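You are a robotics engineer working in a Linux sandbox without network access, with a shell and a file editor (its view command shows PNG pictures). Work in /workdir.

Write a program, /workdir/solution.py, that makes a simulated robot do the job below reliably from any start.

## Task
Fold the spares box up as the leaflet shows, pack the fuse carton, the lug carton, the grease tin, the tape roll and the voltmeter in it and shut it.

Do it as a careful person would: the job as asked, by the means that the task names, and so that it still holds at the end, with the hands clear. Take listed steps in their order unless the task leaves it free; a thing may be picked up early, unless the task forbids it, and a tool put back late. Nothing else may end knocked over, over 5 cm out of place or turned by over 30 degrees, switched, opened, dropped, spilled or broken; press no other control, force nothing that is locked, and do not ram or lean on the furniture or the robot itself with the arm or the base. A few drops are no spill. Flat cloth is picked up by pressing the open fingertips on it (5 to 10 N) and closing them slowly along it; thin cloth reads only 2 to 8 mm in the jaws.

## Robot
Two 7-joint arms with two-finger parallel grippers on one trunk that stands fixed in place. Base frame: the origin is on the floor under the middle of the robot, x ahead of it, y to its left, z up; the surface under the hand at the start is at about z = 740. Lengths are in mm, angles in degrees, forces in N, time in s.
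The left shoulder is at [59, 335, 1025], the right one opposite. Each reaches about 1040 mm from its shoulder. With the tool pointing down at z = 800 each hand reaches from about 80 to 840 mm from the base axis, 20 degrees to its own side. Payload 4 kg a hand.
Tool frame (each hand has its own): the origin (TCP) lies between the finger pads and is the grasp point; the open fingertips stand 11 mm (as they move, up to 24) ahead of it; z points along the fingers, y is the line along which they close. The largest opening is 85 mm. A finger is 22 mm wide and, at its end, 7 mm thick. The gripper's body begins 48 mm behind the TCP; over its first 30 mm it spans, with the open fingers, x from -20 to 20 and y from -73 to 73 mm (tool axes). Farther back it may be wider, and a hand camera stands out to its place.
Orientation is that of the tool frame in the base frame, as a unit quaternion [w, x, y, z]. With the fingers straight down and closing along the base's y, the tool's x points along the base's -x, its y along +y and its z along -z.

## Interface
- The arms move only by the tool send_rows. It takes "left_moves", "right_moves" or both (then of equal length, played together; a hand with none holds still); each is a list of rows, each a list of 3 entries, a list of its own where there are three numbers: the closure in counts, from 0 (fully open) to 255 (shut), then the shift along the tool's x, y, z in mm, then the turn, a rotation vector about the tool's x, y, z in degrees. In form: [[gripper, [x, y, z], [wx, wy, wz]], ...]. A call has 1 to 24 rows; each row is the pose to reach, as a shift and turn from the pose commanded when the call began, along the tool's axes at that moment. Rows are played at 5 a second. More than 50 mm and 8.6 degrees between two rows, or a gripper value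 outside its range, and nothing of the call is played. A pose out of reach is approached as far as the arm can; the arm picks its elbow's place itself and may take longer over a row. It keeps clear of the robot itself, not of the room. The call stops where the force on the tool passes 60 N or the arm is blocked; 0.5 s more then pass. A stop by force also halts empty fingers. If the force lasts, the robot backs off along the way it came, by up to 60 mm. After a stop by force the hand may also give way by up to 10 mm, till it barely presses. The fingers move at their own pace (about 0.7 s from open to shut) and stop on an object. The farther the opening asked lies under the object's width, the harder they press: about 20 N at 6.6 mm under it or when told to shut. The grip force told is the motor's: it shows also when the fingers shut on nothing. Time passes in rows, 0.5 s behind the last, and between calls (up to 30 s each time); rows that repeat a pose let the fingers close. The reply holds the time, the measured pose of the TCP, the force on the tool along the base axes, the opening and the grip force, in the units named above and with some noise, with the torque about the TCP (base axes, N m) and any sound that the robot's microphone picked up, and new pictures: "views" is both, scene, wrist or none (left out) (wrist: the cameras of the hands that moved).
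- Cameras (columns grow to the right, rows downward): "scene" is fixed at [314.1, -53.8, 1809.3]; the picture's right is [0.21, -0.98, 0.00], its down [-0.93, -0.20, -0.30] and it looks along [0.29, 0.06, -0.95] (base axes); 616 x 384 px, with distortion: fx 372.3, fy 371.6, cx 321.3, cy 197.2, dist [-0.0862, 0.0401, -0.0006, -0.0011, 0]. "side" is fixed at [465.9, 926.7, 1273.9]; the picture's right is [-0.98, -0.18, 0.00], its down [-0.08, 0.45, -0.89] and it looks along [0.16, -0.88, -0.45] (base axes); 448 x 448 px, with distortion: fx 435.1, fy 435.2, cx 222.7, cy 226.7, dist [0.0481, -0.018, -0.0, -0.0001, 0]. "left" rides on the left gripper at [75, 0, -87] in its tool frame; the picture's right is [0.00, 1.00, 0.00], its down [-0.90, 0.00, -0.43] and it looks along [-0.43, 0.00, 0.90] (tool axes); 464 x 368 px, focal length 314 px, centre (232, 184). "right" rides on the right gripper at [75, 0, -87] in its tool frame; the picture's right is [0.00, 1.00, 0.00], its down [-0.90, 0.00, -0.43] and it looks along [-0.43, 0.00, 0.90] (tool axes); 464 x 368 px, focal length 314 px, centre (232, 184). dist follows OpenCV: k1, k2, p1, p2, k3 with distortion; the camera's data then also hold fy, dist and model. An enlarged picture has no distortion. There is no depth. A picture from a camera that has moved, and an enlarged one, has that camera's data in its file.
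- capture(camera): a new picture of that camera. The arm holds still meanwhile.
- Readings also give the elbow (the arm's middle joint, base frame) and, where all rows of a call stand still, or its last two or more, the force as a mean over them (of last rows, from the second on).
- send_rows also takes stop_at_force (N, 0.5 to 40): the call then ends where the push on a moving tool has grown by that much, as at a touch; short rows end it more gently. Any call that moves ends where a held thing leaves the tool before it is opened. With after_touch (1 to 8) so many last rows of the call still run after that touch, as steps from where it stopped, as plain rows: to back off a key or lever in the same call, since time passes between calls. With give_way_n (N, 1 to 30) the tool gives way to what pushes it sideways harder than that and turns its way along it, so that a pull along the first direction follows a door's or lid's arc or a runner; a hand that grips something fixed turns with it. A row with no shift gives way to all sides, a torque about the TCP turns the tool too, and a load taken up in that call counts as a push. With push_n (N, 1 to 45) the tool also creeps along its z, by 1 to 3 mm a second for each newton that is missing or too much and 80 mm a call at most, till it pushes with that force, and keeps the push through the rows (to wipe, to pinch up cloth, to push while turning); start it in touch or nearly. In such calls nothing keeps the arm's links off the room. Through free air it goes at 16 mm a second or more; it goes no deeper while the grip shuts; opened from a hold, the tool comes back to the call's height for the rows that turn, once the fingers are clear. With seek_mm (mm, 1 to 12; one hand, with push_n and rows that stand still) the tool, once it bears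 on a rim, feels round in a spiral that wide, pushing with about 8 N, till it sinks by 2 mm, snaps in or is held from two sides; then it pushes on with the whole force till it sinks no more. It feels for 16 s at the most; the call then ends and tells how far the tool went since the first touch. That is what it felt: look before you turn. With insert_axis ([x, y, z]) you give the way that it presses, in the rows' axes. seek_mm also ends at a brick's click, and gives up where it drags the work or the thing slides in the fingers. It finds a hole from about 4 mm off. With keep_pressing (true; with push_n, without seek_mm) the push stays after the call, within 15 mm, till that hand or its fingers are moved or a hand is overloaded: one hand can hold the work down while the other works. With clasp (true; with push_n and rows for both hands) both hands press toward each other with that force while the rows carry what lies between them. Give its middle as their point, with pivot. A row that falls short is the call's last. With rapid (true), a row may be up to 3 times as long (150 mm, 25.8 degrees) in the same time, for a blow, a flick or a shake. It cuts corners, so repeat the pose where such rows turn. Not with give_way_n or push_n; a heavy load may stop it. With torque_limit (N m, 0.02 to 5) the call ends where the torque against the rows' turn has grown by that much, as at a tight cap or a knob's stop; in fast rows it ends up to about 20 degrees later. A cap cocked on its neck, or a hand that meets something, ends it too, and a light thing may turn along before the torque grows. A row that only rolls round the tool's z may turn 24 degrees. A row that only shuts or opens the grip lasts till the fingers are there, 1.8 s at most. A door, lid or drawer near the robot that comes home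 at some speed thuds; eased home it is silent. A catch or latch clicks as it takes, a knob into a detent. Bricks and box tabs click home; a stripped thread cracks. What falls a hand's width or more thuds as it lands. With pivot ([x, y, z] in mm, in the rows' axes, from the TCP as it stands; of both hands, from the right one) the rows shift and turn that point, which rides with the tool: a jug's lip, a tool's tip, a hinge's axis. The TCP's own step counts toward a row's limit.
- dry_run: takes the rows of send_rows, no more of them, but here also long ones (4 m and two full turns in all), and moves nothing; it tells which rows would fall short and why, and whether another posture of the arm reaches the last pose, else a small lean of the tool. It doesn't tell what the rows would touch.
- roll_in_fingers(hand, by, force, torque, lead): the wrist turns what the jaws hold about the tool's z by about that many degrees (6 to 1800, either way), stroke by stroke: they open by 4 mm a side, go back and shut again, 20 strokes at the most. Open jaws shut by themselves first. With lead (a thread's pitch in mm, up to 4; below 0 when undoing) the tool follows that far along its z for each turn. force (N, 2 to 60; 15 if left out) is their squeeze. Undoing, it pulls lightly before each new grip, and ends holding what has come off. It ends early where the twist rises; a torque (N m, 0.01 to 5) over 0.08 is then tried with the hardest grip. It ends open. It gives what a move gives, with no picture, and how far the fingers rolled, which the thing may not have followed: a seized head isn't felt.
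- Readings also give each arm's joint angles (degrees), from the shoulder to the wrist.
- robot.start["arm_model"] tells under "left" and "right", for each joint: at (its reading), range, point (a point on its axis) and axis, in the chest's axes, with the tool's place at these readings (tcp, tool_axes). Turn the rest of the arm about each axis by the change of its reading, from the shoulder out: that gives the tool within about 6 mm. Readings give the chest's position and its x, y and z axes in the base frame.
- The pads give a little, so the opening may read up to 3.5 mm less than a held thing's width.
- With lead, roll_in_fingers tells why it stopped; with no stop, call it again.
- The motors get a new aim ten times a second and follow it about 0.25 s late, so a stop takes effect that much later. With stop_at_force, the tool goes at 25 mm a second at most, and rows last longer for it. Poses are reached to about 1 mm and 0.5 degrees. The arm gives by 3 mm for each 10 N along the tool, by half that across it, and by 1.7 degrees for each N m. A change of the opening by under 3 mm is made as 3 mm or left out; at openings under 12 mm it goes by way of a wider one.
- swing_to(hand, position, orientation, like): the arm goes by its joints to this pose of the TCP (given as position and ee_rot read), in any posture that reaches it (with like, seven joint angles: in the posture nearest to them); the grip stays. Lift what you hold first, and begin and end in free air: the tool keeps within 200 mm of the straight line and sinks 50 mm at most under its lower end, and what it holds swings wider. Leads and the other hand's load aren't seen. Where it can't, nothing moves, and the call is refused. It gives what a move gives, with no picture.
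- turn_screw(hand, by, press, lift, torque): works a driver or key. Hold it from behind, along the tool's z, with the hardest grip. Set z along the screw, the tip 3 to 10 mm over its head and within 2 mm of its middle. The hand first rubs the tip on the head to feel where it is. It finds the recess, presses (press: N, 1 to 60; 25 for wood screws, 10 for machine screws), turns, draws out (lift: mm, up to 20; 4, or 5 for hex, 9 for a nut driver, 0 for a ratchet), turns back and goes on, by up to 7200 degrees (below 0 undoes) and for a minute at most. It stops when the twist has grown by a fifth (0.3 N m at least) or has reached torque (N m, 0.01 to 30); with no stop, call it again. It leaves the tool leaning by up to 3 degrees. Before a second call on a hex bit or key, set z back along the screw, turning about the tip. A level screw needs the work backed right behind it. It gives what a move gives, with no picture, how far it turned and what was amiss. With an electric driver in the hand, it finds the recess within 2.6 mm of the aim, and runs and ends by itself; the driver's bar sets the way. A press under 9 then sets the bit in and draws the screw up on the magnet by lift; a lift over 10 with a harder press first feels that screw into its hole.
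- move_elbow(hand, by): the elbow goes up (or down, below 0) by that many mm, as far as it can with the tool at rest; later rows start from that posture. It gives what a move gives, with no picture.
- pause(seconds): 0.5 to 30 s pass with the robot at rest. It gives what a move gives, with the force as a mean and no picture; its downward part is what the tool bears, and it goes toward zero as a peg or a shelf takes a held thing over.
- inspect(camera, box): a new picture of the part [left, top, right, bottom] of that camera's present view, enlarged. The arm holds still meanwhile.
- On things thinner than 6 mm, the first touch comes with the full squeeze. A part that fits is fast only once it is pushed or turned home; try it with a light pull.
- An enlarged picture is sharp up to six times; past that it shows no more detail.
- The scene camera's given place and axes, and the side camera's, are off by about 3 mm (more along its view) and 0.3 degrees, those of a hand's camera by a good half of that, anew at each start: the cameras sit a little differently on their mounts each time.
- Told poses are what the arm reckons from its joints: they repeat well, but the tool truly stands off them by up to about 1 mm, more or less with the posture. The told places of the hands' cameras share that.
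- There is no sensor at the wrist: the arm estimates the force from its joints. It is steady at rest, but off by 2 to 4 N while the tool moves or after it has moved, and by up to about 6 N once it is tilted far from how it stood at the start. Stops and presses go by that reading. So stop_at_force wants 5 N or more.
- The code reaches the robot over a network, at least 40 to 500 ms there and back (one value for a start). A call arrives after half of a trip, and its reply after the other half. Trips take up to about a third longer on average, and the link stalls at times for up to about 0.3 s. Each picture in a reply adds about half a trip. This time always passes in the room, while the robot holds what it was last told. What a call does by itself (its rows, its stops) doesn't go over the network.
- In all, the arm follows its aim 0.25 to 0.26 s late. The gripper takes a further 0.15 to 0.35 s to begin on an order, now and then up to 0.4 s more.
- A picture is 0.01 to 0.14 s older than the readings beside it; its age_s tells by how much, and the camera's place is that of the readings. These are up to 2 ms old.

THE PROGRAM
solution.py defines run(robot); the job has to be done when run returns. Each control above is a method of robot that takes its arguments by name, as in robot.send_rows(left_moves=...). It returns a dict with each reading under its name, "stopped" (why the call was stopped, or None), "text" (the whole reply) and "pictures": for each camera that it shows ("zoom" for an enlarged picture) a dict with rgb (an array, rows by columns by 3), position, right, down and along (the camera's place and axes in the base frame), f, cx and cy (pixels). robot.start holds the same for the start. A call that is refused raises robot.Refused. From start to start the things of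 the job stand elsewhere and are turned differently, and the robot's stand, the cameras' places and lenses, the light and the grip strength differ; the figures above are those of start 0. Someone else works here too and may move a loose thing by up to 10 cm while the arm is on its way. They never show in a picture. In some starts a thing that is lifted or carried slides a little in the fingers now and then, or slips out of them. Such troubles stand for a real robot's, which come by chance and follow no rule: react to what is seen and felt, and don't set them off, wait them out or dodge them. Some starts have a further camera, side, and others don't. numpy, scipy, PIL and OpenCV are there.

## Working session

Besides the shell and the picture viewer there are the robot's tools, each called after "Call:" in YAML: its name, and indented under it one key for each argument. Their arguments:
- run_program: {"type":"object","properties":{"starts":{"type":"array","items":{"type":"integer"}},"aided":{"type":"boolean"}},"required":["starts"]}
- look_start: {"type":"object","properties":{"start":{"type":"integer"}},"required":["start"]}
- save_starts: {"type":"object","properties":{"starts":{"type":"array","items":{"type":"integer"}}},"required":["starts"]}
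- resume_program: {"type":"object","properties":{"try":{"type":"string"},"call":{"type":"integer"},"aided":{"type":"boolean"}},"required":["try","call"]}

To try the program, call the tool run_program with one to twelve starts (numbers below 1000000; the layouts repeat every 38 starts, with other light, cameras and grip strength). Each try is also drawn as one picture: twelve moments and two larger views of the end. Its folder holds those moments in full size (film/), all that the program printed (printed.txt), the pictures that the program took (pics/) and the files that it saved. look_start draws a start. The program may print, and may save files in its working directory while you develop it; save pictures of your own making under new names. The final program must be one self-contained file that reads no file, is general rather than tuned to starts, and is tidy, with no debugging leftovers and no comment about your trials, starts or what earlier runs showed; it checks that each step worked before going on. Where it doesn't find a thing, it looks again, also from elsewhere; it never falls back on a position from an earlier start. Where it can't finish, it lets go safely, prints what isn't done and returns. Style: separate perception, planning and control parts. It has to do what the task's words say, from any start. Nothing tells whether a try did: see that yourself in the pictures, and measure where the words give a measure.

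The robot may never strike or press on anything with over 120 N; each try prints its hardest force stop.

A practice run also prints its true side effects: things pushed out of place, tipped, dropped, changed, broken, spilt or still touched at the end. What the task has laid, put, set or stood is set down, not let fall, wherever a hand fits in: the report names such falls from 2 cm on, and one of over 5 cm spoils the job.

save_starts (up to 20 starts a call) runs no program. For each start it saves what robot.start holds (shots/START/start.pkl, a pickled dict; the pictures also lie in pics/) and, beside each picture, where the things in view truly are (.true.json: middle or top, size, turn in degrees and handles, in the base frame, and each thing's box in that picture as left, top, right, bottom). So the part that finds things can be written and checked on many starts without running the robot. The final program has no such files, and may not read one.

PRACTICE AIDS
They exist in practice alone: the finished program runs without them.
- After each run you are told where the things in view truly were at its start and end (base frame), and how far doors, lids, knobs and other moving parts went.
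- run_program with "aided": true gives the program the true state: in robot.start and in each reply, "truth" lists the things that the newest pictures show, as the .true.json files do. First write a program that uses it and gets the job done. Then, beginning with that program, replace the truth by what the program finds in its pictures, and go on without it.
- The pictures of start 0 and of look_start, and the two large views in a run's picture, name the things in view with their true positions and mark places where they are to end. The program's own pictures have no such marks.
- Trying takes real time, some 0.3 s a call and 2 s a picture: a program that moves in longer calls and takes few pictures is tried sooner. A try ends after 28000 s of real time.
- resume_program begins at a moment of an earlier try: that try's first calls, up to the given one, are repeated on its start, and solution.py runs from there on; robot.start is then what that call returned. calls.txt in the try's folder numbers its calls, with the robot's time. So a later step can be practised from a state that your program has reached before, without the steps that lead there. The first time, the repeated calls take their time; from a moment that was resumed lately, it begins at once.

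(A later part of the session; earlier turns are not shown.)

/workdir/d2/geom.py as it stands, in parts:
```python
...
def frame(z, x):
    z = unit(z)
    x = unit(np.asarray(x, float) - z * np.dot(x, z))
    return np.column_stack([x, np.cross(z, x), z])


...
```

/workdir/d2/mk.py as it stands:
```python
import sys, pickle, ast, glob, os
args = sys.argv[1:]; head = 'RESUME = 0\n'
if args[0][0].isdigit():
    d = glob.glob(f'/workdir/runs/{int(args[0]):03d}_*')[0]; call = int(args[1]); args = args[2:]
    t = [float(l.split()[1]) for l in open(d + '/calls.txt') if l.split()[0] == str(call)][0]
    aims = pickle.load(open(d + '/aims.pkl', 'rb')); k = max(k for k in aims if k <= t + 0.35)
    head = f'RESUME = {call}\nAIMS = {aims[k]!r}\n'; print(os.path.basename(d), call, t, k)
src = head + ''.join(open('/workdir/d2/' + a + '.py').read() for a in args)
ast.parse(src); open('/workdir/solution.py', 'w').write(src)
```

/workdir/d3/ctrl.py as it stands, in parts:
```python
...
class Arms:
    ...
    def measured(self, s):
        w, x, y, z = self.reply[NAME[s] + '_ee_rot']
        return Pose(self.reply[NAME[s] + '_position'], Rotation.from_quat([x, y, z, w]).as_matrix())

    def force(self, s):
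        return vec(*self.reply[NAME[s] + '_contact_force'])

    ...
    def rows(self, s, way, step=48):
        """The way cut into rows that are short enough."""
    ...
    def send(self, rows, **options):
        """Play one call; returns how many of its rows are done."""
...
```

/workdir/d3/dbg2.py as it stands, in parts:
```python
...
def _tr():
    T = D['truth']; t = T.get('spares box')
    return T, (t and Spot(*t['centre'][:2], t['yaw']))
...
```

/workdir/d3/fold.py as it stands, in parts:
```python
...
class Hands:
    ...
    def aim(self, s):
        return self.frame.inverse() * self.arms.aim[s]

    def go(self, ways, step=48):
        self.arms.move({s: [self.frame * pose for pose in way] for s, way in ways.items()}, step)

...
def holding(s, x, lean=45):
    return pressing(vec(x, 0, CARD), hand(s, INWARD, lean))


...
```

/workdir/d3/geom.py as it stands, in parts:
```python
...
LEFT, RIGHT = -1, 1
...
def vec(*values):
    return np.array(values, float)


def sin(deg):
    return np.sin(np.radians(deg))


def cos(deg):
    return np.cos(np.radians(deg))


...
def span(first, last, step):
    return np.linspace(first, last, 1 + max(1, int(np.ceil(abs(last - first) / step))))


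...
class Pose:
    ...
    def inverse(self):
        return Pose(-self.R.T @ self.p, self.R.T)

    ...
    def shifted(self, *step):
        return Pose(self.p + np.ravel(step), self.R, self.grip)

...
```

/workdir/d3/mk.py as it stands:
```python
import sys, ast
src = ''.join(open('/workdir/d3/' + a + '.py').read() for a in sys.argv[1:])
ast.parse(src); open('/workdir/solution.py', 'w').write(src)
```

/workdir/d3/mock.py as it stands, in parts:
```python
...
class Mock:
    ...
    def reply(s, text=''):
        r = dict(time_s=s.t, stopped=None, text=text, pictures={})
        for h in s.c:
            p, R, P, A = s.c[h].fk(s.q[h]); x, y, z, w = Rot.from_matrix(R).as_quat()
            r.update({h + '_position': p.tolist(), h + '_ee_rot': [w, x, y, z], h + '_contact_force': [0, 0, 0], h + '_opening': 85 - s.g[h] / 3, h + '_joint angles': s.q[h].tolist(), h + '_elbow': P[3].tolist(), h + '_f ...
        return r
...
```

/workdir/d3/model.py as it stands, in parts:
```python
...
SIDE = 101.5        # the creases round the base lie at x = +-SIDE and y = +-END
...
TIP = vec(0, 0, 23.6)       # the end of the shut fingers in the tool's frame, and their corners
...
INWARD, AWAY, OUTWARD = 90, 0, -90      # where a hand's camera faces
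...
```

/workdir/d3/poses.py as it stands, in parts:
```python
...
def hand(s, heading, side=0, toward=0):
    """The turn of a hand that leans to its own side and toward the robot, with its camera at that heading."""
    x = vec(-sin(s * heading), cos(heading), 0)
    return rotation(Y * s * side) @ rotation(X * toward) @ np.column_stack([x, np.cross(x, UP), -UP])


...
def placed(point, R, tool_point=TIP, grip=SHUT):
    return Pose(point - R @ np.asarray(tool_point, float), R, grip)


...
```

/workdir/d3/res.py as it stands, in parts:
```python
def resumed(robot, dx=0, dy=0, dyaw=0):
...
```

View /workdir/runs/034_start51/film.png

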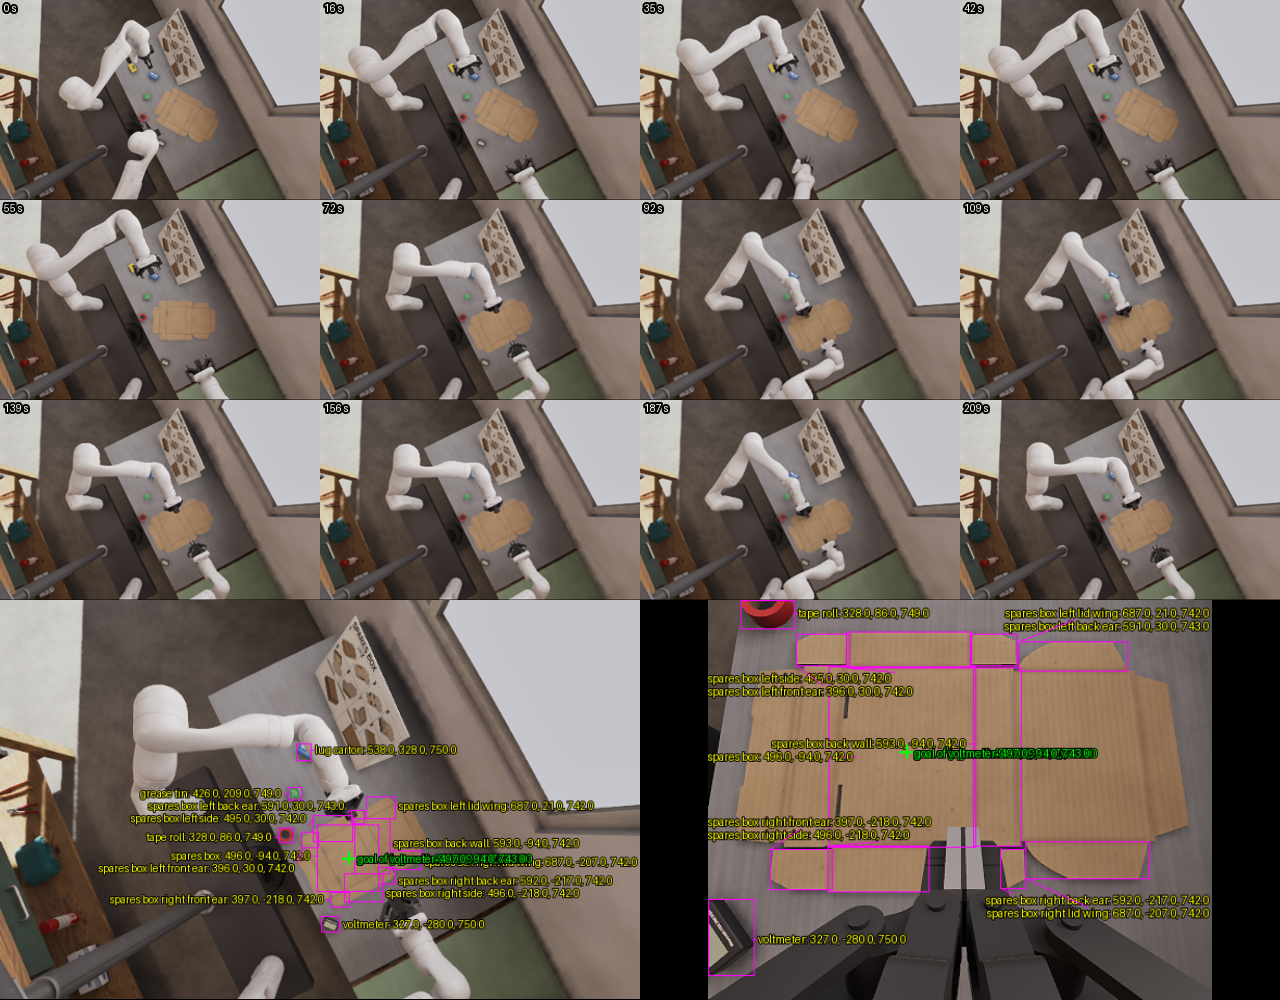

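```bash
cd /workdir; sed -n 44,48p runs/034_start51/calls.txt | cut -c1-200
```

```text
44 72.6 s capture
45 72.9 s capture
46 75.8 s send_rows
47 81.3 s send_rows
48 86.8 s send_rows
```

```bash
cd /workdir; cat > d3/r1.py <<'EOF'

def run(robot):
    job = resumed(robot, dy=-0.7)
    hands = job.hands
    def at(angle, reach=242):
        point = vec(reach * cos(angle) - SIDE, 30, reach * sin(angle) - 0.5)
        return placed(point, hand(RIGHT, INWARD), TIP + 11 * X)
    hands.arms.aim[LEFT] = hands.frame * holding(LEFT, -SIDE)[-1]
    creep = [at(0, reach) for reach in span(257, 242, 3.75)] + [at(angle) for angle in (0, 0.5, 1, 1.5, 2, 3, 4, 5.5, 7.5, 10, 12, 15, 18)]
    for p in creep:
        hands.go({RIGHT: [p, p]})
        T, _ = _tr(); m = hands.frame.inverse() * job.arms.measured(RIGHT)
        print(np.round(p.at(TIP + 11 * X), 1), np.round(m.at(TIP + 11 * X), 1), hands.frame.R.T @ job.arms.force(RIGHT), T['spares box']['centre'], T['spares box']['tilt'], T['spares box left side']['now'], T['spares box right side']['now'], T['spares box right side']['centre'])
EOF
python d3/mk.py geom model see poses plan ctrl fold job dbg dbg2 res r1
```

```text
(no output)
```

Call:
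resume_program:
  try: "034_start51"
  call: 46
  aided: true

```text
start 51: the program ran to its end; ended at 96 s after 21 calls; force stops 0; side effects: spares is still touched; spares right side is still touched; picture: runs/035_start51/film.png
truly, at the start (base frame, mm): spares box middle [589.0, -6.0, 741.0], turned -145.0 degrees; fuse carton middle [425.0, 455.0, 749.0], turned -85.0 degrees; spares box inside top [590.0, -7.0, 743.0], turned -145.0 degrees; lug carton middle [538.0, 328.0, 750.0], turned -56.0 degrees; grease tin middle [426.0, 209.0, 749.0], turned -67.0 degrees; tape roll middle [328.0, 86.0, 749.0], turned 4.0 degrees; voltmeter middle [366.0, -142.0, 750.0], turned 131.0 degrees; leaflet middle [785.0, 381.0, 873.0], turned -95.0 degrees; spares box right front ear middle [431.0, 6.0, 741.0], turned to -0.0 degrees (shut 90.0, open 0.0); spares box right side middle [487.0, -76.0, 741.0], turned to 0.0 degrees (shut 90.0, open 0.0); spares box left front ear middle [635.0, 147.0, 741.0], turned to -0.0 degrees (shut 90.0, open 0.0); spares box front wall middle [534.0, 74.0, 741.0], turned to -0.0 degrees (shut 90.0, open 0.0); spares box wall top middle [519.0, 95.0, 741.0], turned to -0.0 degrees (shut 90.0, open 0.0); spares box inner wall middle [505.0, 116.0, 741.0], turned to 0.0 degrees (shut 90.0, open 0.0); spares box right back ear middle [542.0, -155.0, 741.0], turned to 0.0 degrees (shut 90.0, open 0.0); spares box back wall middle [644.0, -85.0, 741.0], turned to -0.0 degrees (shut 90.0, open 0.0)
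truly, at the end (base frame, mm): spares box middle [494.0, -86.0, 769.0], turned -90.0 degrees; fuse carton middle [425.0, 455.0, 749.0], turned -85.0 degrees; spares box inside top [496.0, -86.0, 770.0], turned -90.0 degrees; lug carton middle [538.0, 328.0, 750.0], turned -56.0 degrees; grease tin middle [426.0, 209.0, 749.0], turned -67.0 degrees; tape roll middle [328.0, 86.0, 749.0], turned 4.0 degrees; voltmeter middle [327.0, -280.0, 750.0], turned 131.0 degrees; spares box left side middle [494.0, 34.0, 741.0], turned to 15.9 degrees (shut 90.0, open 0.0); spares box right side middle [494.0, -205.0, 805.0], turned to 6.5 degrees (shut 90.0, open 0.0); spares box right back ear middle [591.0, -204.0, 805.0], turned to 0.1 degrees (shut 90.0, open 0.0); spares box left back ear middle [590.0, 34.0, 742.0], turned to 0.6 degrees (shut 90.0, open 0.0); spares box left front ear middle [395.0, 34.0, 741.0], turned to 0.1 degrees (shut 90.0, open 0.0); spares box right front ear middle [395.0, -205.0, 805.0], turned to 0.1 degrees (shut 90.0, open 0.0); spares box front wall middle [398.0, -86.0, 770.0], turned to 2.2 degrees (shut 90.0, open 0.0); spares box back wall middle [591.0, -86.0, 771.0], turned to 4.3 degrees (shut 90.0, open 0.0); spares box wall top middle [372.0, -86.0, 771.0], turned to -0.0 degrees (shut 90.0, open 0.0)
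truly, parts that move: spares box right front ear turns from 90 (shut) to 0 (open) degrees: -0 at the start, -0 to 0.1 on the way, 0.1 at the end; spares box right side turns from 90 (shut) to 0 (open) degrees: 0 at the start, -0.2 to 6.5 on the way, 6.5 at the end; spares box left front ear turns from 90 (shut) to 0 (open) degrees: -0 at the start, -0 to 0.1 on the way, 0.1 at the end; spares box front wall turns from 90 (shut) to 0 (open) degrees: -0 at the start, -0 to 2.2 on the way, 2.2 at the end; spares box wall top turns from 90 (shut) to 0 (open) degrees: -0 at the start, -0 to -0 on the way, -0 at the end; spares box inner wall turns from 90 (shut) to 0 (open) degrees: 0 at the start, 0 to 0 on the way, 0 at the end; spares box right back ear turns from 90 (shut) to 0 (open) degrees: 0 at the start, 0 to 0.1 on the way, 0.1 at the end; spares box back wall turns from 90 (shut) to 0 (open) degrees: -0 at the start, -0.3 to 4.3 on the way, 4.3 at the end
[155.5  30.   -0.5] [155.   29.9   0.5] [-0.4 -0.7  2.6] [494.0, -90.0, 742.0] 0 0.2 -0.1 [494.0, -214.0, 742.0]
[151.8  30.   -0.5] [151.6  30.6   0.4] [ 1.3 -0.1  2.2] [494.0, -90.0, 742.0] 0 0.2 -0.1 [494.0, -215.0, 742.0]
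[148.   30.   -0.5] [148.   30.1   0.4] [ 0.4 -0.1  3.5] [494.0, -90.0, 742.0] 0 0.2 -0.1 [494.0, -215.0, 742.0]
[144.2  30.   -0.5] [146.   30.2   0.2] [ 3.1 -0.3  2.9] [494.0, -90.0, 742.0] 0 0.2 -0.1 [494.0, -215.0, 742.0]
[140.5  30.   -0.5] [146.   30.2   0.2] [ 7.1 -0.5  3.6] [494.0, -90.0, 742.0] 0 0.2 -0.1 [494.0, -215.0, 742.0]
[140.5  30.   -0.5] [146.   30.2   0.2] [ 7.  -0.5  3.6] [494.0, -90.0, 742.0] 0 0.2 -0.1 [494.0, -215.0, 742.0]
[140.5  30.    1.6] [145.9  30.2   0.4] [ 6.9  0.6 -0.2] [494.0, -90.0, 742.0] 0 0.2 -0.0 [494.0, -215.0, 742.0]
[140.5  30.    3.7] [146.   30.1   2.1] [ 7.3  0.8 -0.4] [494.0, -90.0, 742.0] 0 0.4 0.7 [494.0, -214.0, 743.0]
[140.4  30.    5.8] [145.8  30.4   4.4] [ 8.8 -0.1 -0.1] [494.0, -90.0, 743.0] 1 0.9 0.8 [494.0, -214.0, 745.0]
[140.4  30.    7.9] [145.6  30.5   7. ] [ 8.3 -0.3 -0.3] [494.0, -90.0, 744.0] 1 1.5 0.9 [494.0, -214.0, 747.0]
[140.2  30.   12.2] [145.4  30.6  11.3] [9.7 1.6 0.1] [494.0, -90.0, 746.0] 2 2.4 1.4 [494.0, -214.0, 751.0]
[139.9  30.   16.4] [145.4  30.6  15.3] [ 8.6  1.2 -1.2] [494.0, -90.0, 747.0] 3 3.3 1.5 [494.0, -214.0, 755.0]
[139.4  30.   22.7] [144.7  30.6  21.5] [ 9.9  0.3 -0.2] [494.0, -90.0, 750.0] 5 4.7 1.8 [494.0, -213.0, 760.0]
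[138.4  30.   31.1] [143.5  30.5  30.8] [ 7.8 -0.  -0.1] [494.0, -89.0, 753.0] 7 6.8 2.3 [494.0, -213.0, 768.0]
[136.8  30.   41.5] [142.2  30.4  40.8] [8.3 0.3 0.2] [494.0, -89.0, 757.0] 9 9.0 3.0 [494.0, -211.0, 777.0]
[135.2  30.   49.8] [140.7  30.3  49. ] [9.2 0.2 0.3] [494.0, -88.0, 760.0] 11 10.7 3.8 [494.0, -210.0, 784.0]
[132.3  30.   62.1] [137.9  30.   61.6] [ 8.  -0.   0.8] [494.0, -87.0, 765.0] 13 13.4 5.1 [494.0, -208.0, 795.0]
[128.7  30.   74.3] [134.2  30.   73.4] [9.7 1.  0.6] [494.0, -86.0, 769.0] 16 15.9 6.5 [494.0, -205.0, 805.0]
```

```bash
cd /workdir; cat > d3/r1.py <<'EOF'

def run(robot):
    job = resumed(robot, dy=-0.7)
    hands = job.hands
    def at(angle, reach=242):
        point = vec(reach * cos(angle) - SIDE, 30, reach * sin(angle) - 0.5)
        return placed(point, hand(RIGHT, INWARD), TIP + 11 * X)
    def show(p):
        T, _ = _tr(); m = hands.frame.inverse() * job.arms.measured(RIGHT)
        ls, rs = T['spares box left side']['now'], T['spares box right side']['now']
        print(np.round(p.at(TIP + 11 * X), 1), np.round(m.at(TIP + 11 * X), 1), hands.frame.R.T @ job.arms.force(RIGHT), ls, rs, 'edge z %.1f' % (1.5 + 203 * sin(ls) + 45.8 * sin(ls + rs)))
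    hands.arms.aim[LEFT] = hands.frame * holding(LEFT, -SIDE)[-1]
    clear = at(0, 260)
    for last in (0, 1, 2, 4, 7.7, 12):
        creep = [at(0, reach) for reach in span(257, 242, 3.75)] + [at(angle) for angle in (0, 0.5, 1, 1.5, 2, 3, 4, 5.5, 7.7, 9.8, 12) if angle <= last]
        hands.go({RIGHT: creep}); show(creep[-1])
        hands.go({RIGHT: [at(a) for a in span(last, 0.5, 3)] + [at(0.5, 260), clear.shifted(0, 0, 8)]})
EOF
python d3/mk.py geom model see poses plan ctrl fold job dbg dbg2 res r1
```

```text
(no output)
```

Call:
resume_program:
  try: "034_start51"
  call: 46
  aided: true

```text
start 51: the program ran to its end; ended at 104 s after 15 calls; force stops 0; side effects: spares is still touched; picture: runs/036_start51/film.png
truly, at the start (base frame, mm): spares box middle [589.0, -6.0, 741.0], turned -145.0 degrees; fuse carton middle [425.0, 455.0, 749.0], turned -85.0 degrees; spares box inside top [590.0, -7.0, 743.0], turned -145.0 degrees; lug carton middle [538.0, 328.0, 750.0], turned -56.0 degrees; grease tin middle [426.0, 209.0, 749.0], turned -67.0 degrees; tape roll middle [328.0, 86.0, 749.0], turned 4.0 degrees; voltmeter middle [366.0, -142.0, 750.0], turned 131.0 degrees; leaflet middle [785.0, 381.0, 873.0], turned -95.0 degrees; spares box right front ear middle [431.0, 6.0, 741.0], turned to -0.0 degrees (shut 90.0, open 0.0); spares box right side middle [487.0, -76.0, 741.0], turned to 0.0 degrees (shut 90.0, open 0.0); spares box left front ear middle [635.0, 147.0, 741.0], turned to -0.0 degrees (shut 90.0, open 0.0); spares box front wall middle [534.0, 74.0, 741.0], turned to -0.0 degrees (shut 90.0, open 0.0); spares box wall top middle [519.0, 95.0, 741.0], turned to -0.0 degrees (shut 90.0, open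 0.0); spares box inner wall middle [505.0, 116.0, 741.0], turned to 0.0 degrees (shut 90.0, open 0.0); spares box right back ear middle [542.0, -155.0, 741.0], turned to 0.0 degrees (shut 90.0, open 0.0); spares box back wall middle [644.0, -85.0, 741.0], turned to -0.0 degrees (shut 90.0, open 0.0)
truly, at the end (base frame, mm): spares box middle [495.0, -90.0, 741.0], turned -90.0 degrees; fuse carton middle [425.0, 455.0, 749.0], turned -85.0 degrees; spares box inside top [496.0, -90.0, 743.0], turned -90.0 degrees; lug carton middle [538.0, 328.0, 750.0], turned -56.0 degrees; grease tin middle [426.0, 209.0, 749.0], turned -67.0 degrees; tape roll middle [328.0, 86.0, 749.0], turned 4.0 degrees; voltmeter middle [327.0, -280.0, 750.0], turned 131.0 degrees; spares box left side middle [494.0, 34.0, 742.0], turned to 1.6 degrees (shut 90.0, open 0.0); spares box right side middle [495.0, -214.0, 742.0], turned to 1.2 degrees (shut 90.0, open 0.0); spares box right back ear middle [591.0, -214.0, 742.0], turned to 0.2 degrees (shut 90.0, open 0.0); spares box left back ear middle [590.0, 34.0, 742.0], turned to 0.3 degrees (shut 90.0, open 0.0); spares box left front ear middle [395.0, 34.0, 742.0], turned to 0.1 degrees (shut 90.0, open 0.0); spares box right front ear middle [396.0, -214.0, 742.0], turned to -0.0 degrees (shut 90.0, open 0.0); spares box front wall middle [398.0, -90.0, 742.0], turned to 1.1 degrees (shut 90.0, open 0.0); spares box back wall middle [591.0, -90.0, 741.0], turned to 0.1 degrees (shut 90.0, open 0.0); spares box wall top middle [372.0, -91.0, 743.0], turned to -0.0 degrees (shut 90.0, open 0.0)
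truly, parts that move: spares box right front ear turns from 90 (shut) to 0 (open) degrees: -0 at the start, -0.1 to 0.1 on the way, -0 at the end; spares box right side turns from 90 (shut) to 0 (open) degrees: 0 at the start, -0.1 to 3.7 on the way, 1.2 at the end; spares box left front ear turns from 90 (shut) to 0 (open) degrees: -0 at the start, -0 to 0.1 on the way, 0.1 at the end; spares box front wall turns from 90 (shut) to 0 (open) degrees: -0 at the start, -0 to 1.5 on the way, 1.1 at the end; spares box wall top turns from 90 (shut) to 0 (open) degrees: -0 at the start, -0 to -0 on the way, -0 at the end; spares box inner wall turns from 90 (shut) to 0 (open) degrees: 0 at the start, 0 to 0 on the way, 0 at the end; spares box right back ear turns from 90 (shut) to 0 (open) degrees: 0 at the start, 0 to 0.2 on the way, 0.2 at the end; spares box back wall turns from 90 (shut) to 0 (open) degrees: -0 at the start, -0 to 3 on the way, 0.1 at the end
[140.5  30.   -0.5] [145.8  30.5   0.4] [9.1 1.1 2.4] 0.2 -0.1 edge z 2.3
[140.5  30.    3.7] [145.9  30.5   2.8] [ 7.7  1.5 -0.4] 0.5 0.8 edge z 4.3
[140.4  30.    7.9] [145.8  30.7   6.6] [ 8.7 -0.  -0.5] 1.6 0.8 edge z 9.1
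[139.9  30.   16.4] [139.2  29.8  16. ] [-0.7 -0.2 -0.3] 1.5 1.0 edge z 8.8
[138.3  30.   31.9] [143.9  30.5  31.1] [8.9 1.  0.1] 6.8 2.3 edge z 32.8
[135.2  30.   49.8] [140.3  30.4  49.4] [ 8.7 -0.  -0.2] 11.1 3.7 edge z 52.3
```

```bash
cd /workdir; cat > d3/r1.py <<'EOF'

def run(robot):
    job = resumed(robot, dy=-0.7)
    hands = job.hands
    def at(angle, reach=242):
        point = vec(reach * cos(angle) - SIDE, 30, reach * sin(angle) - 0.5)
        return placed(point, hand(RIGHT, INWARD), TIP + 11 * X)
    def show(p):
        T, _ = _tr(); m = hands.frame.inverse() * job.arms.measured(RIGHT)
        ls, rs = T['spares box left side']['now'], T['spares box right side']['now']
        print(np.round(p.at(TIP + 11 * X), 1), np.round(m.at(TIP + 11 * X), 1), hands.frame.R.T @ job.arms.force(RIGHT), ls, rs, 'edge z %.1f' % (1.5 + 203 * sin(ls) + 45.8 * sin(ls + rs)))
    hands.arms.aim[LEFT] = hands.frame * holding(LEFT, -SIDE)[-1]
    clear = at(0, 260)
    for last in (4, 4, 4, 4, 3, 3, 3, 4, 4, 5.5, 5.5, 5.5):
        creep = [at(0, reach) for reach in span(257, 242, 3.75)] + [at(angle) for angle in (0, 0.5, 1, 1.5, 2, 3, 4, 5.5, 7.7, 9.8, 12) if angle <= last]
        hands.go({RIGHT: creep}); show(creep[-1])
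        hands.go({RIGHT: [at(a) for a in span(last, 0.5, 3)] + [at(0.5, 260), clear.shifted(0, 0, 8)]}); show(clear)
EOF
python d3/mk.py geom model see poses plan ctrl fold job dbg dbg2 res r1
```

```text
(no output)
```

Call:
resume_program:
  try: "034_start51"
  call: 46
  aided: true

```text
start 51: the program ran to its end; ended at 134 s after 27 calls; force stops 0; side effects: spares is still touched; picture: runs/037_start51/film.png
truly, at the start (base frame, mm): spares box middle [589.0, -6.0, 741.0], turned -145.0 degrees; fuse carton middle [425.0, 455.0, 749.0], turned -85.0 degrees; spares box inside top [590.0, -7.0, 743.0], turned -145.0 degrees; lug carton middle [538.0, 328.0, 750.0], turned -56.0 degrees; grease tin middle [426.0, 209.0, 749.0], turned -67.0 degrees; tape roll middle [328.0, 86.0, 749.0], turned 4.0 degrees; voltmeter middle [366.0, -142.0, 750.0], turned 131.0 degrees; leaflet middle [785.0, 381.0, 873.0], turned -95.0 degrees; spares box right front ear middle [431.0, 6.0, 741.0], turned to -0.0 degrees (shut 90.0, open 0.0); spares box right side middle [487.0, -76.0, 741.0], turned to 0.0 degrees (shut 90.0, open 0.0); spares box left front ear middle [635.0, 147.0, 741.0], turned to -0.0 degrees (shut 90.0, open 0.0); spares box front wall middle [534.0, 74.0, 741.0], turned to -0.0 degrees (shut 90.0, open 0.0); spares box wall top middle [519.0, 95.0, 741.0], turned to -0.0 degrees (shut 90.0, open 0.0); spares box inner wall middle [505.0, 116.0, 741.0], turned to 0.0 degrees (shut 90.0, open 0.0); spares box right back ear middle [542.0, -155.0, 741.0], turned to 0.0 degrees (shut 90.0, open 0.0); spares box back wall middle [644.0, -85.0, 741.0], turned to -0.0 degrees (shut 90.0, open 0.0)
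truly, at the end (base frame, mm): spares box middle [496.0, -90.0, 741.0], turned -89.0 degrees; fuse carton middle [425.0, 455.0, 749.0], turned -85.0 degrees; spares box inside top [497.0, -90.0, 743.0], turned -89.0 degrees; lug carton middle [538.0, 328.0, 750.0], turned -56.0 degrees; grease tin middle [426.0, 209.0, 749.0], turned -67.0 degrees; tape roll middle [328.0, 86.0, 749.0], turned 4.0 degrees; voltmeter middle [327.0, -280.0, 750.0], turned 131.0 degrees; spares box left side middle [495.0, 34.0, 742.0], turned to 1.7 degrees (shut 90.0, open 0.0); spares box right side middle [497.0, -214.0, 742.0], turned to 1.3 degrees (shut 90.0, open 0.0); spares box right back ear middle [593.0, -213.0, 742.0], turned to 0.0 degrees (shut 90.0, open 0.0); spares box left back ear middle [591.0, 35.0, 742.0], turned to 0.1 degrees (shut 90.0, open 0.0); spares box left front ear middle [395.0, 33.0, 742.0], turned to 0.1 degrees (shut 90.0, open 0.0); spares box right front ear middle [398.0, -215.0, 742.0], turned to 0.0 degrees (shut 90.0, open 0.0); spares box front wall middle [399.0, -91.0, 742.0], turned to 0.7 degrees (shut 90.0, open 0.0); spares box back wall middle [593.0, -89.0, 741.0], turned to 0.1 degrees (shut 90.0, open 0.0); spares box wall top middle [373.0, -91.0, 742.0], turned to -0.0 degrees (shut 90.0, open 0.0)
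truly, parts that move: spares box right front ear turns from 90 (shut) to 0 (open) degrees: -0 at the start, -0 to 0.1 on the way, 0 at the end; spares box right side turns from 90 (shut) to 0 (open) degrees: 0 at the start, -0.1 to 1.9 on the way, 1.3 at the end; spares box left front ear turns from 90 (shut) to 0 (open) degrees: -0 at the start, -0 to 0.1 on the way, 0.1 at the end; spares box front wall turns from 90 (shut) to 0 (open) degrees: -0 at the start, -0 to 0.7 on the way, 0.7 at the end; spares box wall top turns from 90 (shut) to 0 (open) degrees: -0 at the start, -0 to -0 on the way, -0 at the end; spares box inner wall turns from 90 (shut) to 0 (open) degrees: 0 at the start, 0 to 0 on the way, 0 at the end; spares box right back ear turns from 90 (shut) to 0 (open) degrees: 0 at the start, 0 to 0.1 on the way, 0 at the end; spares box back wall turns from 90 (shut) to 0 (open) degrees: -0 at the start, -0 to 1.6 on the way, 0.1 at the end
[139.9  30.   16.4] [145.3  30.4  14.8] [7.6 0.7 0.2] 3.2 1.6 edge z 16.7
[158.5  30.   -0.5] [158.1  30.4   7.1] [0.6 0.7 0.1] 1.6 1.3 edge z 9.5
[139.9  30.   16.4] [145.2  30.2  15.4] [ 7.2  1.3 -0.1] 3.6 1.2 edge z 18.1
[158.5  30.   -0.5] [158.1  30.7   7.3] [-0.3 -0.7  0.1] 1.7 1.2 edge z 9.8
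[139.9  30.   16.4] [145.2  30.3  15.4] [ 8.6 -0.4 -0.8] 3.5 1.2 edge z 17.6
[158.5  30.   -0.5] [157.6  30.4   7.9] [-0.8 -0.4 -0.4] 1.7 1.2 edge z 9.8
[139.9  30.   16.4] [145.1  30.4  15. ] [ 8.9  1.3 -0.7] 3.5 1.2 edge z 17.6
[158.5  30.   -0.5] [157.4  30.4   8.1] [ 0.5  0.8 -0.6] 1.6 1.2 edge z 9.4
[140.2  30.   12.2] [145.4  30.4  11. ] [ 9.   0.4 -0.1] 2.6 1.1 edge z 13.7
[158.5  30.   -0.5] [157.8  30.6   8. ] [ 0.1 -0.6  0.6] 1.7 1.1 edge z 9.8
[140.2  30.   12.2] [145.   30.4  10.8] [ 7.7  0.2 -1.5] 2.5 1.0 edge z 13.2
[158.5  30.   -0.5] [158.4  29.9   7.8] [-0.7 -0.4 -2. ] 1.6 1.0 edge z 9.2
[140.2  30.   12.2] [145.1  30.4  11.1] [ 6.9 -0.1  0. ] 2.6 1.3 edge z 13.8
[158.5  30.   -0.5] [157.3  30.5   7.6] [-0.3 -0.3 -0.9] 1.7 1.2 edge z 9.8
[139.9  30.   16.4] [145.   29.8  15.6] [ 7.3  0.3 -1.4] 3.6 1.3 edge z 18.2
[158.5  30.   -0.5] [157.8  29.9   7.6] [-0.4 -0.9 -0.1] 1.7 1.3 edge z 9.9
[139.9  30.   16.4] [144.9  30.7  15.4] [ 8.3  0.9 -0.4] 3.6 1.3 edge z 18.2
[158.5  30.   -0.5] [157.6  30.5   7.4] [-0.7  0.1 -0.4] 1.7 1.3 edge z 9.9
[139.4  30.   22.7] [144.3  30.6  21.5] [8.5 0.7 0.5] 4.9 1.8 edge z 24.2
[158.5  30.   -0.5] [157.6  29.9   7.6] [-0.4 -0.3 -1.2] 1.7 1.3 edge z 9.9
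[139.4  30.   22.7] [144.2  30.   21.8] [8.3 1.2 0.3] 5.0 1.8 edge z 24.6
[158.5  30.   -0.5] [158.1  30.1   7.8] [-0.7 -0.6 -0.4] 1.7 1.3 edge z 9.9
[139.4  30.   22.7] [144.4  30.5  21.7] [ 8.4  1.3 -0.2] 4.9 1.9 edge z 24.3
[158.5  30.   -0.5] [157.7  30.3   7.5] [-0.7  0.6 -0.9] 1.7 1.3 edge z 9.9
```

```bash
cd /workdir; cat > d3/r1.py <<'EOF'

def run(robot):
    job = resumed(robot, dy=-0.7)
    hands = job.hands
    def at(angle, reach=242):
        point = vec(reach * cos(angle) - SIDE, 30, reach * sin(angle) - 0.5)
        return placed(point, hand(RIGHT, INWARD), TIP + 11 * X)
    def show(p):
        T, _ = _tr(); m = hands.frame.inverse() * job.arms.measured(RIGHT)
        ls, rs = T['spares box left side']['now'], T['spares box right side']['now']
        print(np.round(p.at(TIP + 11 * X), 1), np.round(m.at(TIP + 11 * X), 1), hands.frame.R.T @ job.arms.force(RIGHT), ls, rs, 'edge z %.1f' % (1.5 + 203 * sin(ls) + 45.8 * sin(ls + rs)))
    hands.arms.aim[LEFT] = hands.frame * holding(LEFT, -SIDE)[-1]
    clear = at(0, 260)
    for last in (30, 30, 12, 12, 16, 16):
        creep = [at(0, reach) for reach in span(257, 242, 3.75)] + [at(angle) for angle in (0, 0.5, 1, 1.5, 2, 3, 4, *span(5.5, 42, 2.2)) if angle <= last]
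        hands.go({RIGHT: creep}); show(creep[-1])
        hands.go({RIGHT: [at(a) for a in span(last, 0.5, 3)] + [at(0.5, 260), clear.shifted(0, 0, 8)]})
EOF
python d3/mk.py geom model see poses plan ctrl fold job dbg dbg2 res r1
```

```text
(no output)
```

Call:
resume_program:
  try: "034_start51"
  call: 46
  aided: true

```text
start 51: the program ran to its end; ended at 119 s after 15 calls; force stops 0; side effects: spares is still touched; picture: runs/038_start51/film.png
truly, at the start (base frame, mm): spares box middle [589.0, -6.0, 741.0], turned -145.0 degrees; fuse carton middle [425.0, 455.0, 749.0], turned -85.0 degrees; spares box inside top [590.0, -7.0, 743.0], turned -145.0 degrees; lug carton middle [538.0, 328.0, 750.0], turned -56.0 degrees; grease tin middle [426.0, 209.0, 749.0], turned -67.0 degrees; tape roll middle [328.0, 86.0, 749.0], turned 4.0 degrees; voltmeter middle [366.0, -142.0, 750.0], turned 131.0 degrees; leaflet middle [785.0, 381.0, 873.0], turned -95.0 degrees; spares box right front ear middle [431.0, 6.0, 741.0], turned to -0.0 degrees (shut 90.0, open 0.0); spares box right side middle [487.0, -76.0, 741.0], turned to 0.0 degrees (shut 90.0, open 0.0); spares box left front ear middle [635.0, 147.0, 741.0], turned to -0.0 degrees (shut 90.0, open 0.0); spares box front wall middle [534.0, 74.0, 741.0], turned to -0.0 degrees (shut 90.0, open 0.0); spares box wall top middle [519.0, 95.0, 741.0], turned to -0.0 degrees (shut 90.0, open 0.0); spares box inner wall middle [505.0, 116.0, 741.0], turned to 0.0 degrees (shut 90.0, open 0.0); spares box right back ear middle [542.0, -155.0, 741.0], turned to 0.0 degrees (shut 90.0, open 0.0); spares box back wall middle [644.0, -85.0, 741.0], turned to -0.0 degrees (shut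 90.0, open 0.0)
truly, at the end (base frame, mm): spares box middle [496.0, -91.0, 741.0], turned -89.0 degrees; fuse carton middle [425.0, 455.0, 749.0], turned -85.0 degrees; spares box inside top [498.0, -91.0, 743.0], turned -89.0 degrees; lug carton middle [538.0, 328.0, 750.0], turned -56.0 degrees; grease tin middle [426.0, 209.0, 749.0], turned -67.0 degrees; tape roll middle [328.0, 86.0, 749.0], turned 4.0 degrees; voltmeter middle [327.0, -280.0, 750.0], turned 131.0 degrees; spares box left side middle [495.0, 33.0, 744.0], turned to 6.8 degrees (shut 90.0, open 0.0); spares box right side middle [498.0, -215.0, 742.0], turned to 1.2 degrees (shut 90.0, open 0.0); spares box right back ear middle [594.0, -214.0, 742.0], turned to 0.5 degrees (shut 90.0, open 0.0); spares box left back ear middle [591.0, 34.0, 744.0], turned to 0.8 degrees (shut 90.0, open 0.0); spares box left front ear middle [395.0, 32.0, 744.0], turned to 0.1 degrees (shut 90.0, open 0.0); spares box right front ear middle [398.0, -216.0, 742.0], turned to 0.0 degrees (shut 90.0, open 0.0); spares box front wall middle [399.0, -92.0, 742.0], turned to 1.1 degrees (shut 90.0, open 0.0); spares box back wall middle [593.0, -90.0, 742.0], turned to 0.1 degrees (shut 90.0, open 0.0); spares box wall top middle [373.0, -92.0, 742.0], turned to -0.2 degrees (shut 90.0, open 0.0)
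truly, parts that move: spares box right front ear turns from 90 (shut) to 0 (open) degrees: -0 at the start, -0 to 0.1 on the way, 0 at the end; spares box right side turns from 90 (shut) to 0 (open) degrees: 0 at the start, -0.3 to 1.8 on the way, 1.2 at the end; spares box left front ear turns from 90 (shut) to 0 (open) degrees: -0 at the start, -0 to 0.1 on the way, 0.1 at the end; spares box front wall turns from 90 (shut) to 0 (open) degrees: -0 at the start, -0 to 1.8 on the way, 1.1 at the end; spares box wall top turns from 90 (shut) to 0 (open) degrees: -0 at the start, -0.2 to -0 on the way, -0.2 at the end; spares box inner wall turns from 90 (shut) to 0 (open) degrees: 0 at the start, -0.1 to 0 on the way, -0.1 at the end; spares box right back ear turns from 90 (shut) to 0 (open) degrees: 0 at the start, 0 to 1.3 on the way, 0.5 at the end; spares box back wall turns from 90 (shut) to 0 (open) degrees: -0 at the start, -0 to 3.7 on the way, 0.1 at the end
[109.9  30.  117.3] [109.5  29.8 118.1] [ 0.3 -0.2  0.8] 1.8 0.6 edge z 9.8
[109.9  30.  117.3] [109.8  29.4 117.3] [-0.3 -0.3 -0.8] 5.4 0.2 edge z 25.1
[135.3  30.   49.6] [142.   30.9  48.5] [9.9 0.1 1.6] 11.3 0.8 edge z 50.9
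[135.3  30.   49.6] [141.3  30.6  49.4] [10.1 -0.1  1.7] 11.6 1.1 edge z 52.4
[133.2  30.   58.4] [139.2  30.8  58.2] [9.2 0.5 0.5] 13.5 1.7 edge z 60.9
[133.2  30.   58.4] [139.1  30.4  58.3] [ 9.2 -0.6  1.6] 13.6 1.8 edge z 61.4
```

```bash
cd /workdir; cat > d3/r1.py <<'EOF'

def run(robot):
    job = resumed(robot, dy=-0.7)
    hands = job.hands
    def at(angle, reach):
        point = vec(reach * cos(angle) - SIDE, 30, reach * sin(angle) - 0.5)
        return placed(point, hand(RIGHT, INWARD), TIP + 11 * X)
    def show(p, *tag):
        T, _ = _tr(); m = hands.frame.inverse() * job.arms.measured(RIGHT)
        ls, rs = T['spares box left side']['now'], T['spares box right side']['now']
        print(tag, np.round(m.at(TIP + 11 * X), 1), hands.frame.R.T @ job.arms.force(RIGHT), ls, rs, T['spares box']['centre'], T['spares box']['tilt'])
    hands.arms.aim[LEFT] = hands.frame * holding(LEFT, -SIDE)[-1]
    clear = at(0, 260)
    for reach, step in ((245, 0.5), (244, 1), (242, 4), (238, 4), (238, 4), (238, 4), (238, 4), (238, 4), (242, 4), (242, 4), (245, 0.5), (244, 1)):
        creep = [at(0, r) for r in span(257, reach, 3.75)] + [at(angle, reach) for angle in (0, 0.5, 1, *span(2, 8, step))]
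        hands.go({RIGHT: creep}); show(creep[-1], reach, step)
        hands.go({RIGHT: [at(a, reach) for a in span(8, 0.5, 3)] + [at(0.5, 260), clear.shifted(0, 0, 8)]})
EOF
python d3/mk.py geom model see poses plan ctrl fold job dbg dbg2 res r1
```

```text
(no output)
```

Call:
resume_program:
  try: "034_start51"
  call: 46
  aided: true

```text
start 51: the program ran to its end; ended at 142 s after 27 calls; force stops 0; side effects: spares is still touched; picture: runs/039_start51/film.png
truly, at the start (base frame, mm): spares box middle [589.0, -6.0, 741.0], turned -145.0 degrees; fuse carton middle [425.0, 455.0, 749.0], turned -85.0 degrees; spares box inside top [590.0, -7.0, 743.0], turned -145.0 degrees; lug carton middle [538.0, 328.0, 750.0], turned -56.0 degrees; grease tin middle [426.0, 209.0, 749.0], turned -67.0 degrees; tape roll middle [328.0, 86.0, 749.0], turned 4.0 degrees; voltmeter middle [366.0, -142.0, 750.0], turned 131.0 degrees; leaflet middle [785.0, 381.0, 873.0], turned -95.0 degrees; spares box right front ear middle [431.0, 6.0, 741.0], turned to -0.0 degrees (shut 90.0, open 0.0); spares box right side middle [487.0, -76.0, 741.0], turned to 0.0 degrees (shut 90.0, open 0.0); spares box left front ear middle [635.0, 147.0, 741.0], turned to -0.0 degrees (shut 90.0, open 0.0); spares box front wall middle [534.0, 74.0, 741.0], turned to -0.0 degrees (shut 90.0, open 0.0); spares box wall top middle [519.0, 95.0, 741.0], turned to -0.0 degrees (shut 90.0, open 0.0); spares box inner wall middle [505.0, 116.0, 741.0], turned to 0.0 degrees (shut 90.0, open 0.0); spares box right back ear middle [542.0, -155.0, 741.0], turned to 0.0 degrees (shut 90.0, open 0.0); spares box back wall middle [644.0, -85.0, 741.0], turned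 to -0.0 degrees (shut 90.0, open 0.0)
truly, at the end (base frame, mm): spares box middle [498.0, -90.0, 742.0], turned -88.0 degrees; fuse carton middle [425.0, 455.0, 749.0], turned -85.0 degrees; spares box inside top [500.0, -90.0, 743.0], turned -88.0 degrees; lug carton middle [538.0, 328.0, 750.0], turned -56.0 degrees; grease tin middle [426.0, 209.0, 749.0], turned -67.0 degrees; tape roll middle [328.0, 86.0, 749.0], turned 4.0 degrees; voltmeter middle [327.0, -280.0, 750.0], turned 131.0 degrees; spares box left side middle [495.0, 34.0, 742.0], turned to 1.1 degrees (shut 90.0, open 0.0); spares box right side middle [501.0, -214.0, 742.0], turned to -0.2 degrees (shut 90.0, open 0.0); spares box right back ear middle [598.0, -211.0, 742.0], turned to 0.3 degrees (shut 90.0, open 0.0); spares box left back ear middle [591.0, 37.0, 742.0], turned to 0.2 degrees (shut 90.0, open 0.0); spares box left front ear middle [396.0, 31.0, 742.0], turned to 0.1 degrees (shut 90.0, open 0.0); spares box right front ear middle [402.0, -217.0, 742.0], turned to 0.1 degrees (shut 90.0, open 0.0); spares box back wall middle [595.0, -87.0, 742.0], turned to 0.2 degrees (shut 90.0, open 0.0); spares box front wall middle [401.0, -92.0, 742.0], turned to 0.3 degrees (shut 90.0, open 0.0); spares box wall top middle [375.0, -93.0, 742.0], turned to -0.0 degrees (shut 90.0, open 0.0)
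truly, parts that move: spares box right front ear turns from 90 (shut) to 0 (open) degrees: -0 at the start, -0.1 to 0.1 on the way, 0.1 at the end; spares box right side turns from 90 (shut) to 0 (open) degrees: 0 at the start, -0.3 to 3.3 on the way, -0.2 at the end; spares box left front ear turns from 90 (shut) to 0 (open) degrees: -0 at the start, -0 to 0.1 on the way, 0.1 at the end; spares box front wall turns from 90 (shut) to 0 (open) degrees: -0 at the start, -0 to 1 on the way, 0.3 at the end; spares box wall top turns from 90 (shut) to 0 (open) degrees: -0 at the start, -0 to -0 on the way, -0 at the end; spares box inner wall turns from 90 (shut) to 0 (open) degrees: 0 at the start, 0 to 0 on the way, 0 at the end; spares box right back ear turns from 90 (shut) to 0 (open) degrees: 0 at the start, -0.1 to 0.3 on the way, 0.3 at the end; spares box back wall turns from 90 (shut) to 0 (open) degrees: -0 at the start, -0 to 2.1 on the way, 0.2 at the end
(245, 0.5) [143.7  30.1  32.9] [ 5.4  0.1 -0.8] 7.2 2.3 [494.0, -89.0, 754.0] 7
(244, 1) [143.7  30.   32.7] [ 7.3 -0.7 -1. ] 7.4 2.4 [494.0, -89.0, 754.0] 7
(242, 4) [143.7  30.6  31.9] [ 8.5 -0.  -0.5] 7.2 2.5 [494.0, -89.0, 754.0] 7
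(238, 4) [143.1  31.2  32. ] [12.8  0.5  0.9] 7.1 3.3 [495.0, -89.0, 754.0] 7
(238, 4) [142.5  30.7  32. ] [11.9  0.9  0.8] 7.1 3.3 [496.0, -89.0, 754.0] 7
(238, 4) [142.3  30.4  31.3] [10.6  0.4  0.1] 7.0 2.9 [496.0, -88.0, 754.0] 7
(238, 4) [141.9  30.4  31.8] [10.3 -0.1 -0.5] 7.1 2.9 [497.0, -88.0, 754.0] 7
(238, 4) [141.6  30.8  31.2] [11.8 -0.   0.7] 7.0 3.0 [497.0, -88.0, 754.0] 7
(242, 4) [141.9  30.4  31.5] [ 7.6 -0.5 -0.4] 7.2 2.5 [497.0, -88.0, 754.0] 7
(242, 4) [142.   30.1  31.9] [ 7.5 -0.6  0.1] 7.2 2.6 [498.0, -88.0, 754.0] 7
(245, 0.5) [140.6  30.4  33.7] [-0.6 -0.5 -0.4] 1.4 1.2 [498.0, -89.0, 741.0] 0
(244, 1) [139.5  30.5  33.5] [ 0.9 -0.3 -0.5] 1.1 0.9 [498.0, -90.0, 741.0] 0
```

```bash
cd /workdir; python - <<'EOF'
s=open('d3/r1.py').read()
i=s.index('    for reach, step in')
s=s[:i]+'''    for reach, last in ((242, 30), (242, 30), (242, 20), (242, 14.5), (242, 10), (242, 8)):
        creep = [at(0, r) for r in span(257, reach, 3.75)] + [at(angle, reach) for angle in (0, 0.5, 1, 1.5, 2, 3, 4, *span(5.5, 42, 2.2)) if angle <= last]
        try:
            hands.arms.send({RIGHT: hands.arms.rows(RIGHT, [hands.frame * p for p in creep])})
        except Blocked as e:
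            print(e)
        show(creep[-1], reach, last, len(creep), job.arms.reply['time_s'])
        if _tr()[0]['spares box']['tilt'] > 3:
            break
        hands.go({RIGHT: [at(10, 270), clear.shifted(0, 0, 8)]}); show(clear, job.arms.reply['time_s'])
'''
s=s.replace("((242, 30), (242, 30), (242, 20), (242, 14.5), (242, 10), (242, 8))","((242, 20), (242, 14.5), (242, 12.5), (242, 10), (242, 8))")
open('d3/r1.py','w').write(s)
EOF
python d3/mk.py geom model see poses plan ctrl fold job dbg dbg2 res r1
```

```text
(no output)
```

Call:
resume_program:
  try: "034_start51"
  call: 46
  aided: true

```text
start 51: the program ran to its end; ended at 81 s after 4 calls; force stops 0; side effects: spares is still touched; spares right side is still touched; picture: runs/040_start51/film.png
truly, at the start (base frame, mm): spares box middle [589.0, -6.0, 741.0], turned -145.0 degrees; fuse carton middle [425.0, 455.0, 749.0], turned -85.0 degrees; spares box inside top [590.0, -7.0, 743.0], turned -145.0 degrees; lug carton middle [538.0, 328.0, 750.0], turned -56.0 degrees; grease tin middle [426.0, 209.0, 749.0], turned -67.0 degrees; tape roll middle [328.0, 86.0, 749.0], turned 4.0 degrees; voltmeter middle [366.0, -142.0, 750.0], turned 131.0 degrees; leaflet middle [785.0, 381.0, 873.0], turned -95.0 degrees; spares box right front ear middle [431.0, 6.0, 741.0], turned to -0.0 degrees (shut 90.0, open 0.0); spares box right side middle [487.0, -76.0, 741.0], turned to 0.0 degrees (shut 90.0, open 0.0); spares box left front ear middle [635.0, 147.0, 741.0], turned to -0.0 degrees (shut 90.0, open 0.0); spares box front wall middle [534.0, 74.0, 741.0], turned to -0.0 degrees (shut 90.0, open 0.0); spares box wall top middle [519.0, 95.0, 741.0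], turned to -0.0 degrees (shut 90.0, open 0.0); spares box inner wall middle [505.0, 116.0, 741.0], turned to 0.0 degrees (shut 90.0, open 0.0); spares box right back ear middle [542.0, -155.0, 741.0], turned to 0.0 degrees (shut 90.0, open 0.0); spares box back wall middle [644.0, -85.0, 741.0], turned to -0.0 degrees (shut 90.0, open 0.0)
truly, at the end (base frame, mm): spares box middle [494.0, -86.0, 770.0], turned -90.0 degrees; fuse carton middle [425.0, 455.0, 749.0], turned -85.0 degrees; spares box inside top [496.0, -85.0, 772.0], turned -90.0 degrees; lug carton middle [538.0, 328.0, 750.0], turned -56.0 degrees; grease tin middle [426.0, 209.0, 749.0], turned -67.0 degrees; tape roll middle [328.0, 86.0, 749.0], turned 4.0 degrees; voltmeter middle [327.0, -280.0, 750.0], turned 131.0 degrees; spares box left side middle [494.0, 34.0, 741.0], turned to 16.6 degrees (shut 90.0, open 0.0); spares box right side middle [494.0, -204.0, 808.0], turned to 6.3 degrees (shut 90.0, open 0.0); spares box right back ear middle [590.0, -204.0, 808.0], turned to 0.1 degrees (shut 90.0, open 0.0); spares box left back ear middle [590.0, 34.0, 742.0], turned to 0.6 degrees (shut 90.0, open 0.0); spares box left front ear middle [395.0, 34.0, 741.0], turned to 0.1 degrees (shut 90.0, open 0.0); spares box right front ear middle [395.0, -204.0, 808.0], turned to 0.1 degrees (shut 90.0, open 0.0); spares box front wall middle [397.0, -86.0, 771.0], turned to 2.2 degrees (shut 90.0, open 0.0); spares box back wall middle [591.0, -85.0, 772.0], turned to 4.4 degrees (shut 90.0, open 0.0); spares box wall top middle [371.0, -85.0, 772.0], turned to -0.0 degrees (shut 90.0, open 0.0)
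truly, parts that move: spares box right front ear turns from 90 (shut) to 0 (open) degrees: -0 at the start, -0 to 0.1 on the way, 0.1 at the end; spares box right side turns from 90 (shut) to 0 (open) degrees: 0 at the start, -0.1 to 6.3 on the way, 6.3 at the end; spares box left front ear turns from 90 (shut) to 0 (open) degrees: -0 at the start, -0 to 0.1 on the way, 0.1 at the end; spares box front wall turns from 90 (shut) to 0 (open) degrees: -0 at the start, -0 to 2.2 on the way, 2.2 at the end; spares box wall top turns from 90 (shut) to 0 (open) degrees: -0 at the start, -0 to -0 on the way, -0 at the end; spares box inner wall turns from 90 (shut) to 0 (open) degrees: 0 at the start, 0 to 0 on the way, 0 at the end; spares box right back ear turns from 90 (shut) to 0 (open) degrees: 0 at the start, 0 to 0.1 on the way, 0.1 at the end; spares box back wall turns from 90 (shut) to 0 (open) degrees: -0 at the start, -0 to 4.4 on the way, 4.4 at the end
(242, 20, 19, 81.1) [133.9  29.9  75.8] [ 8.9 -0.5  2.7] 16.5 6.3 [494.0, -86.0, 770.0] 16
```

```bash
cd /workdir; python - <<'EOF'
s=open('d3/r1.py').read()
s=s.replace("((242, 20), (242, 14.5), (242, 12.5), (242, 10), (242, 8))","((242, 30), (242, 28), (242, 26), (242, 24), (242, 22), (242, 20))")
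open('d3/r1.py','w').write(s)
EOF
python d3/mk.py geom model see poses plan ctrl fold job dbg dbg2 res r1
```

```text
(no output)
```

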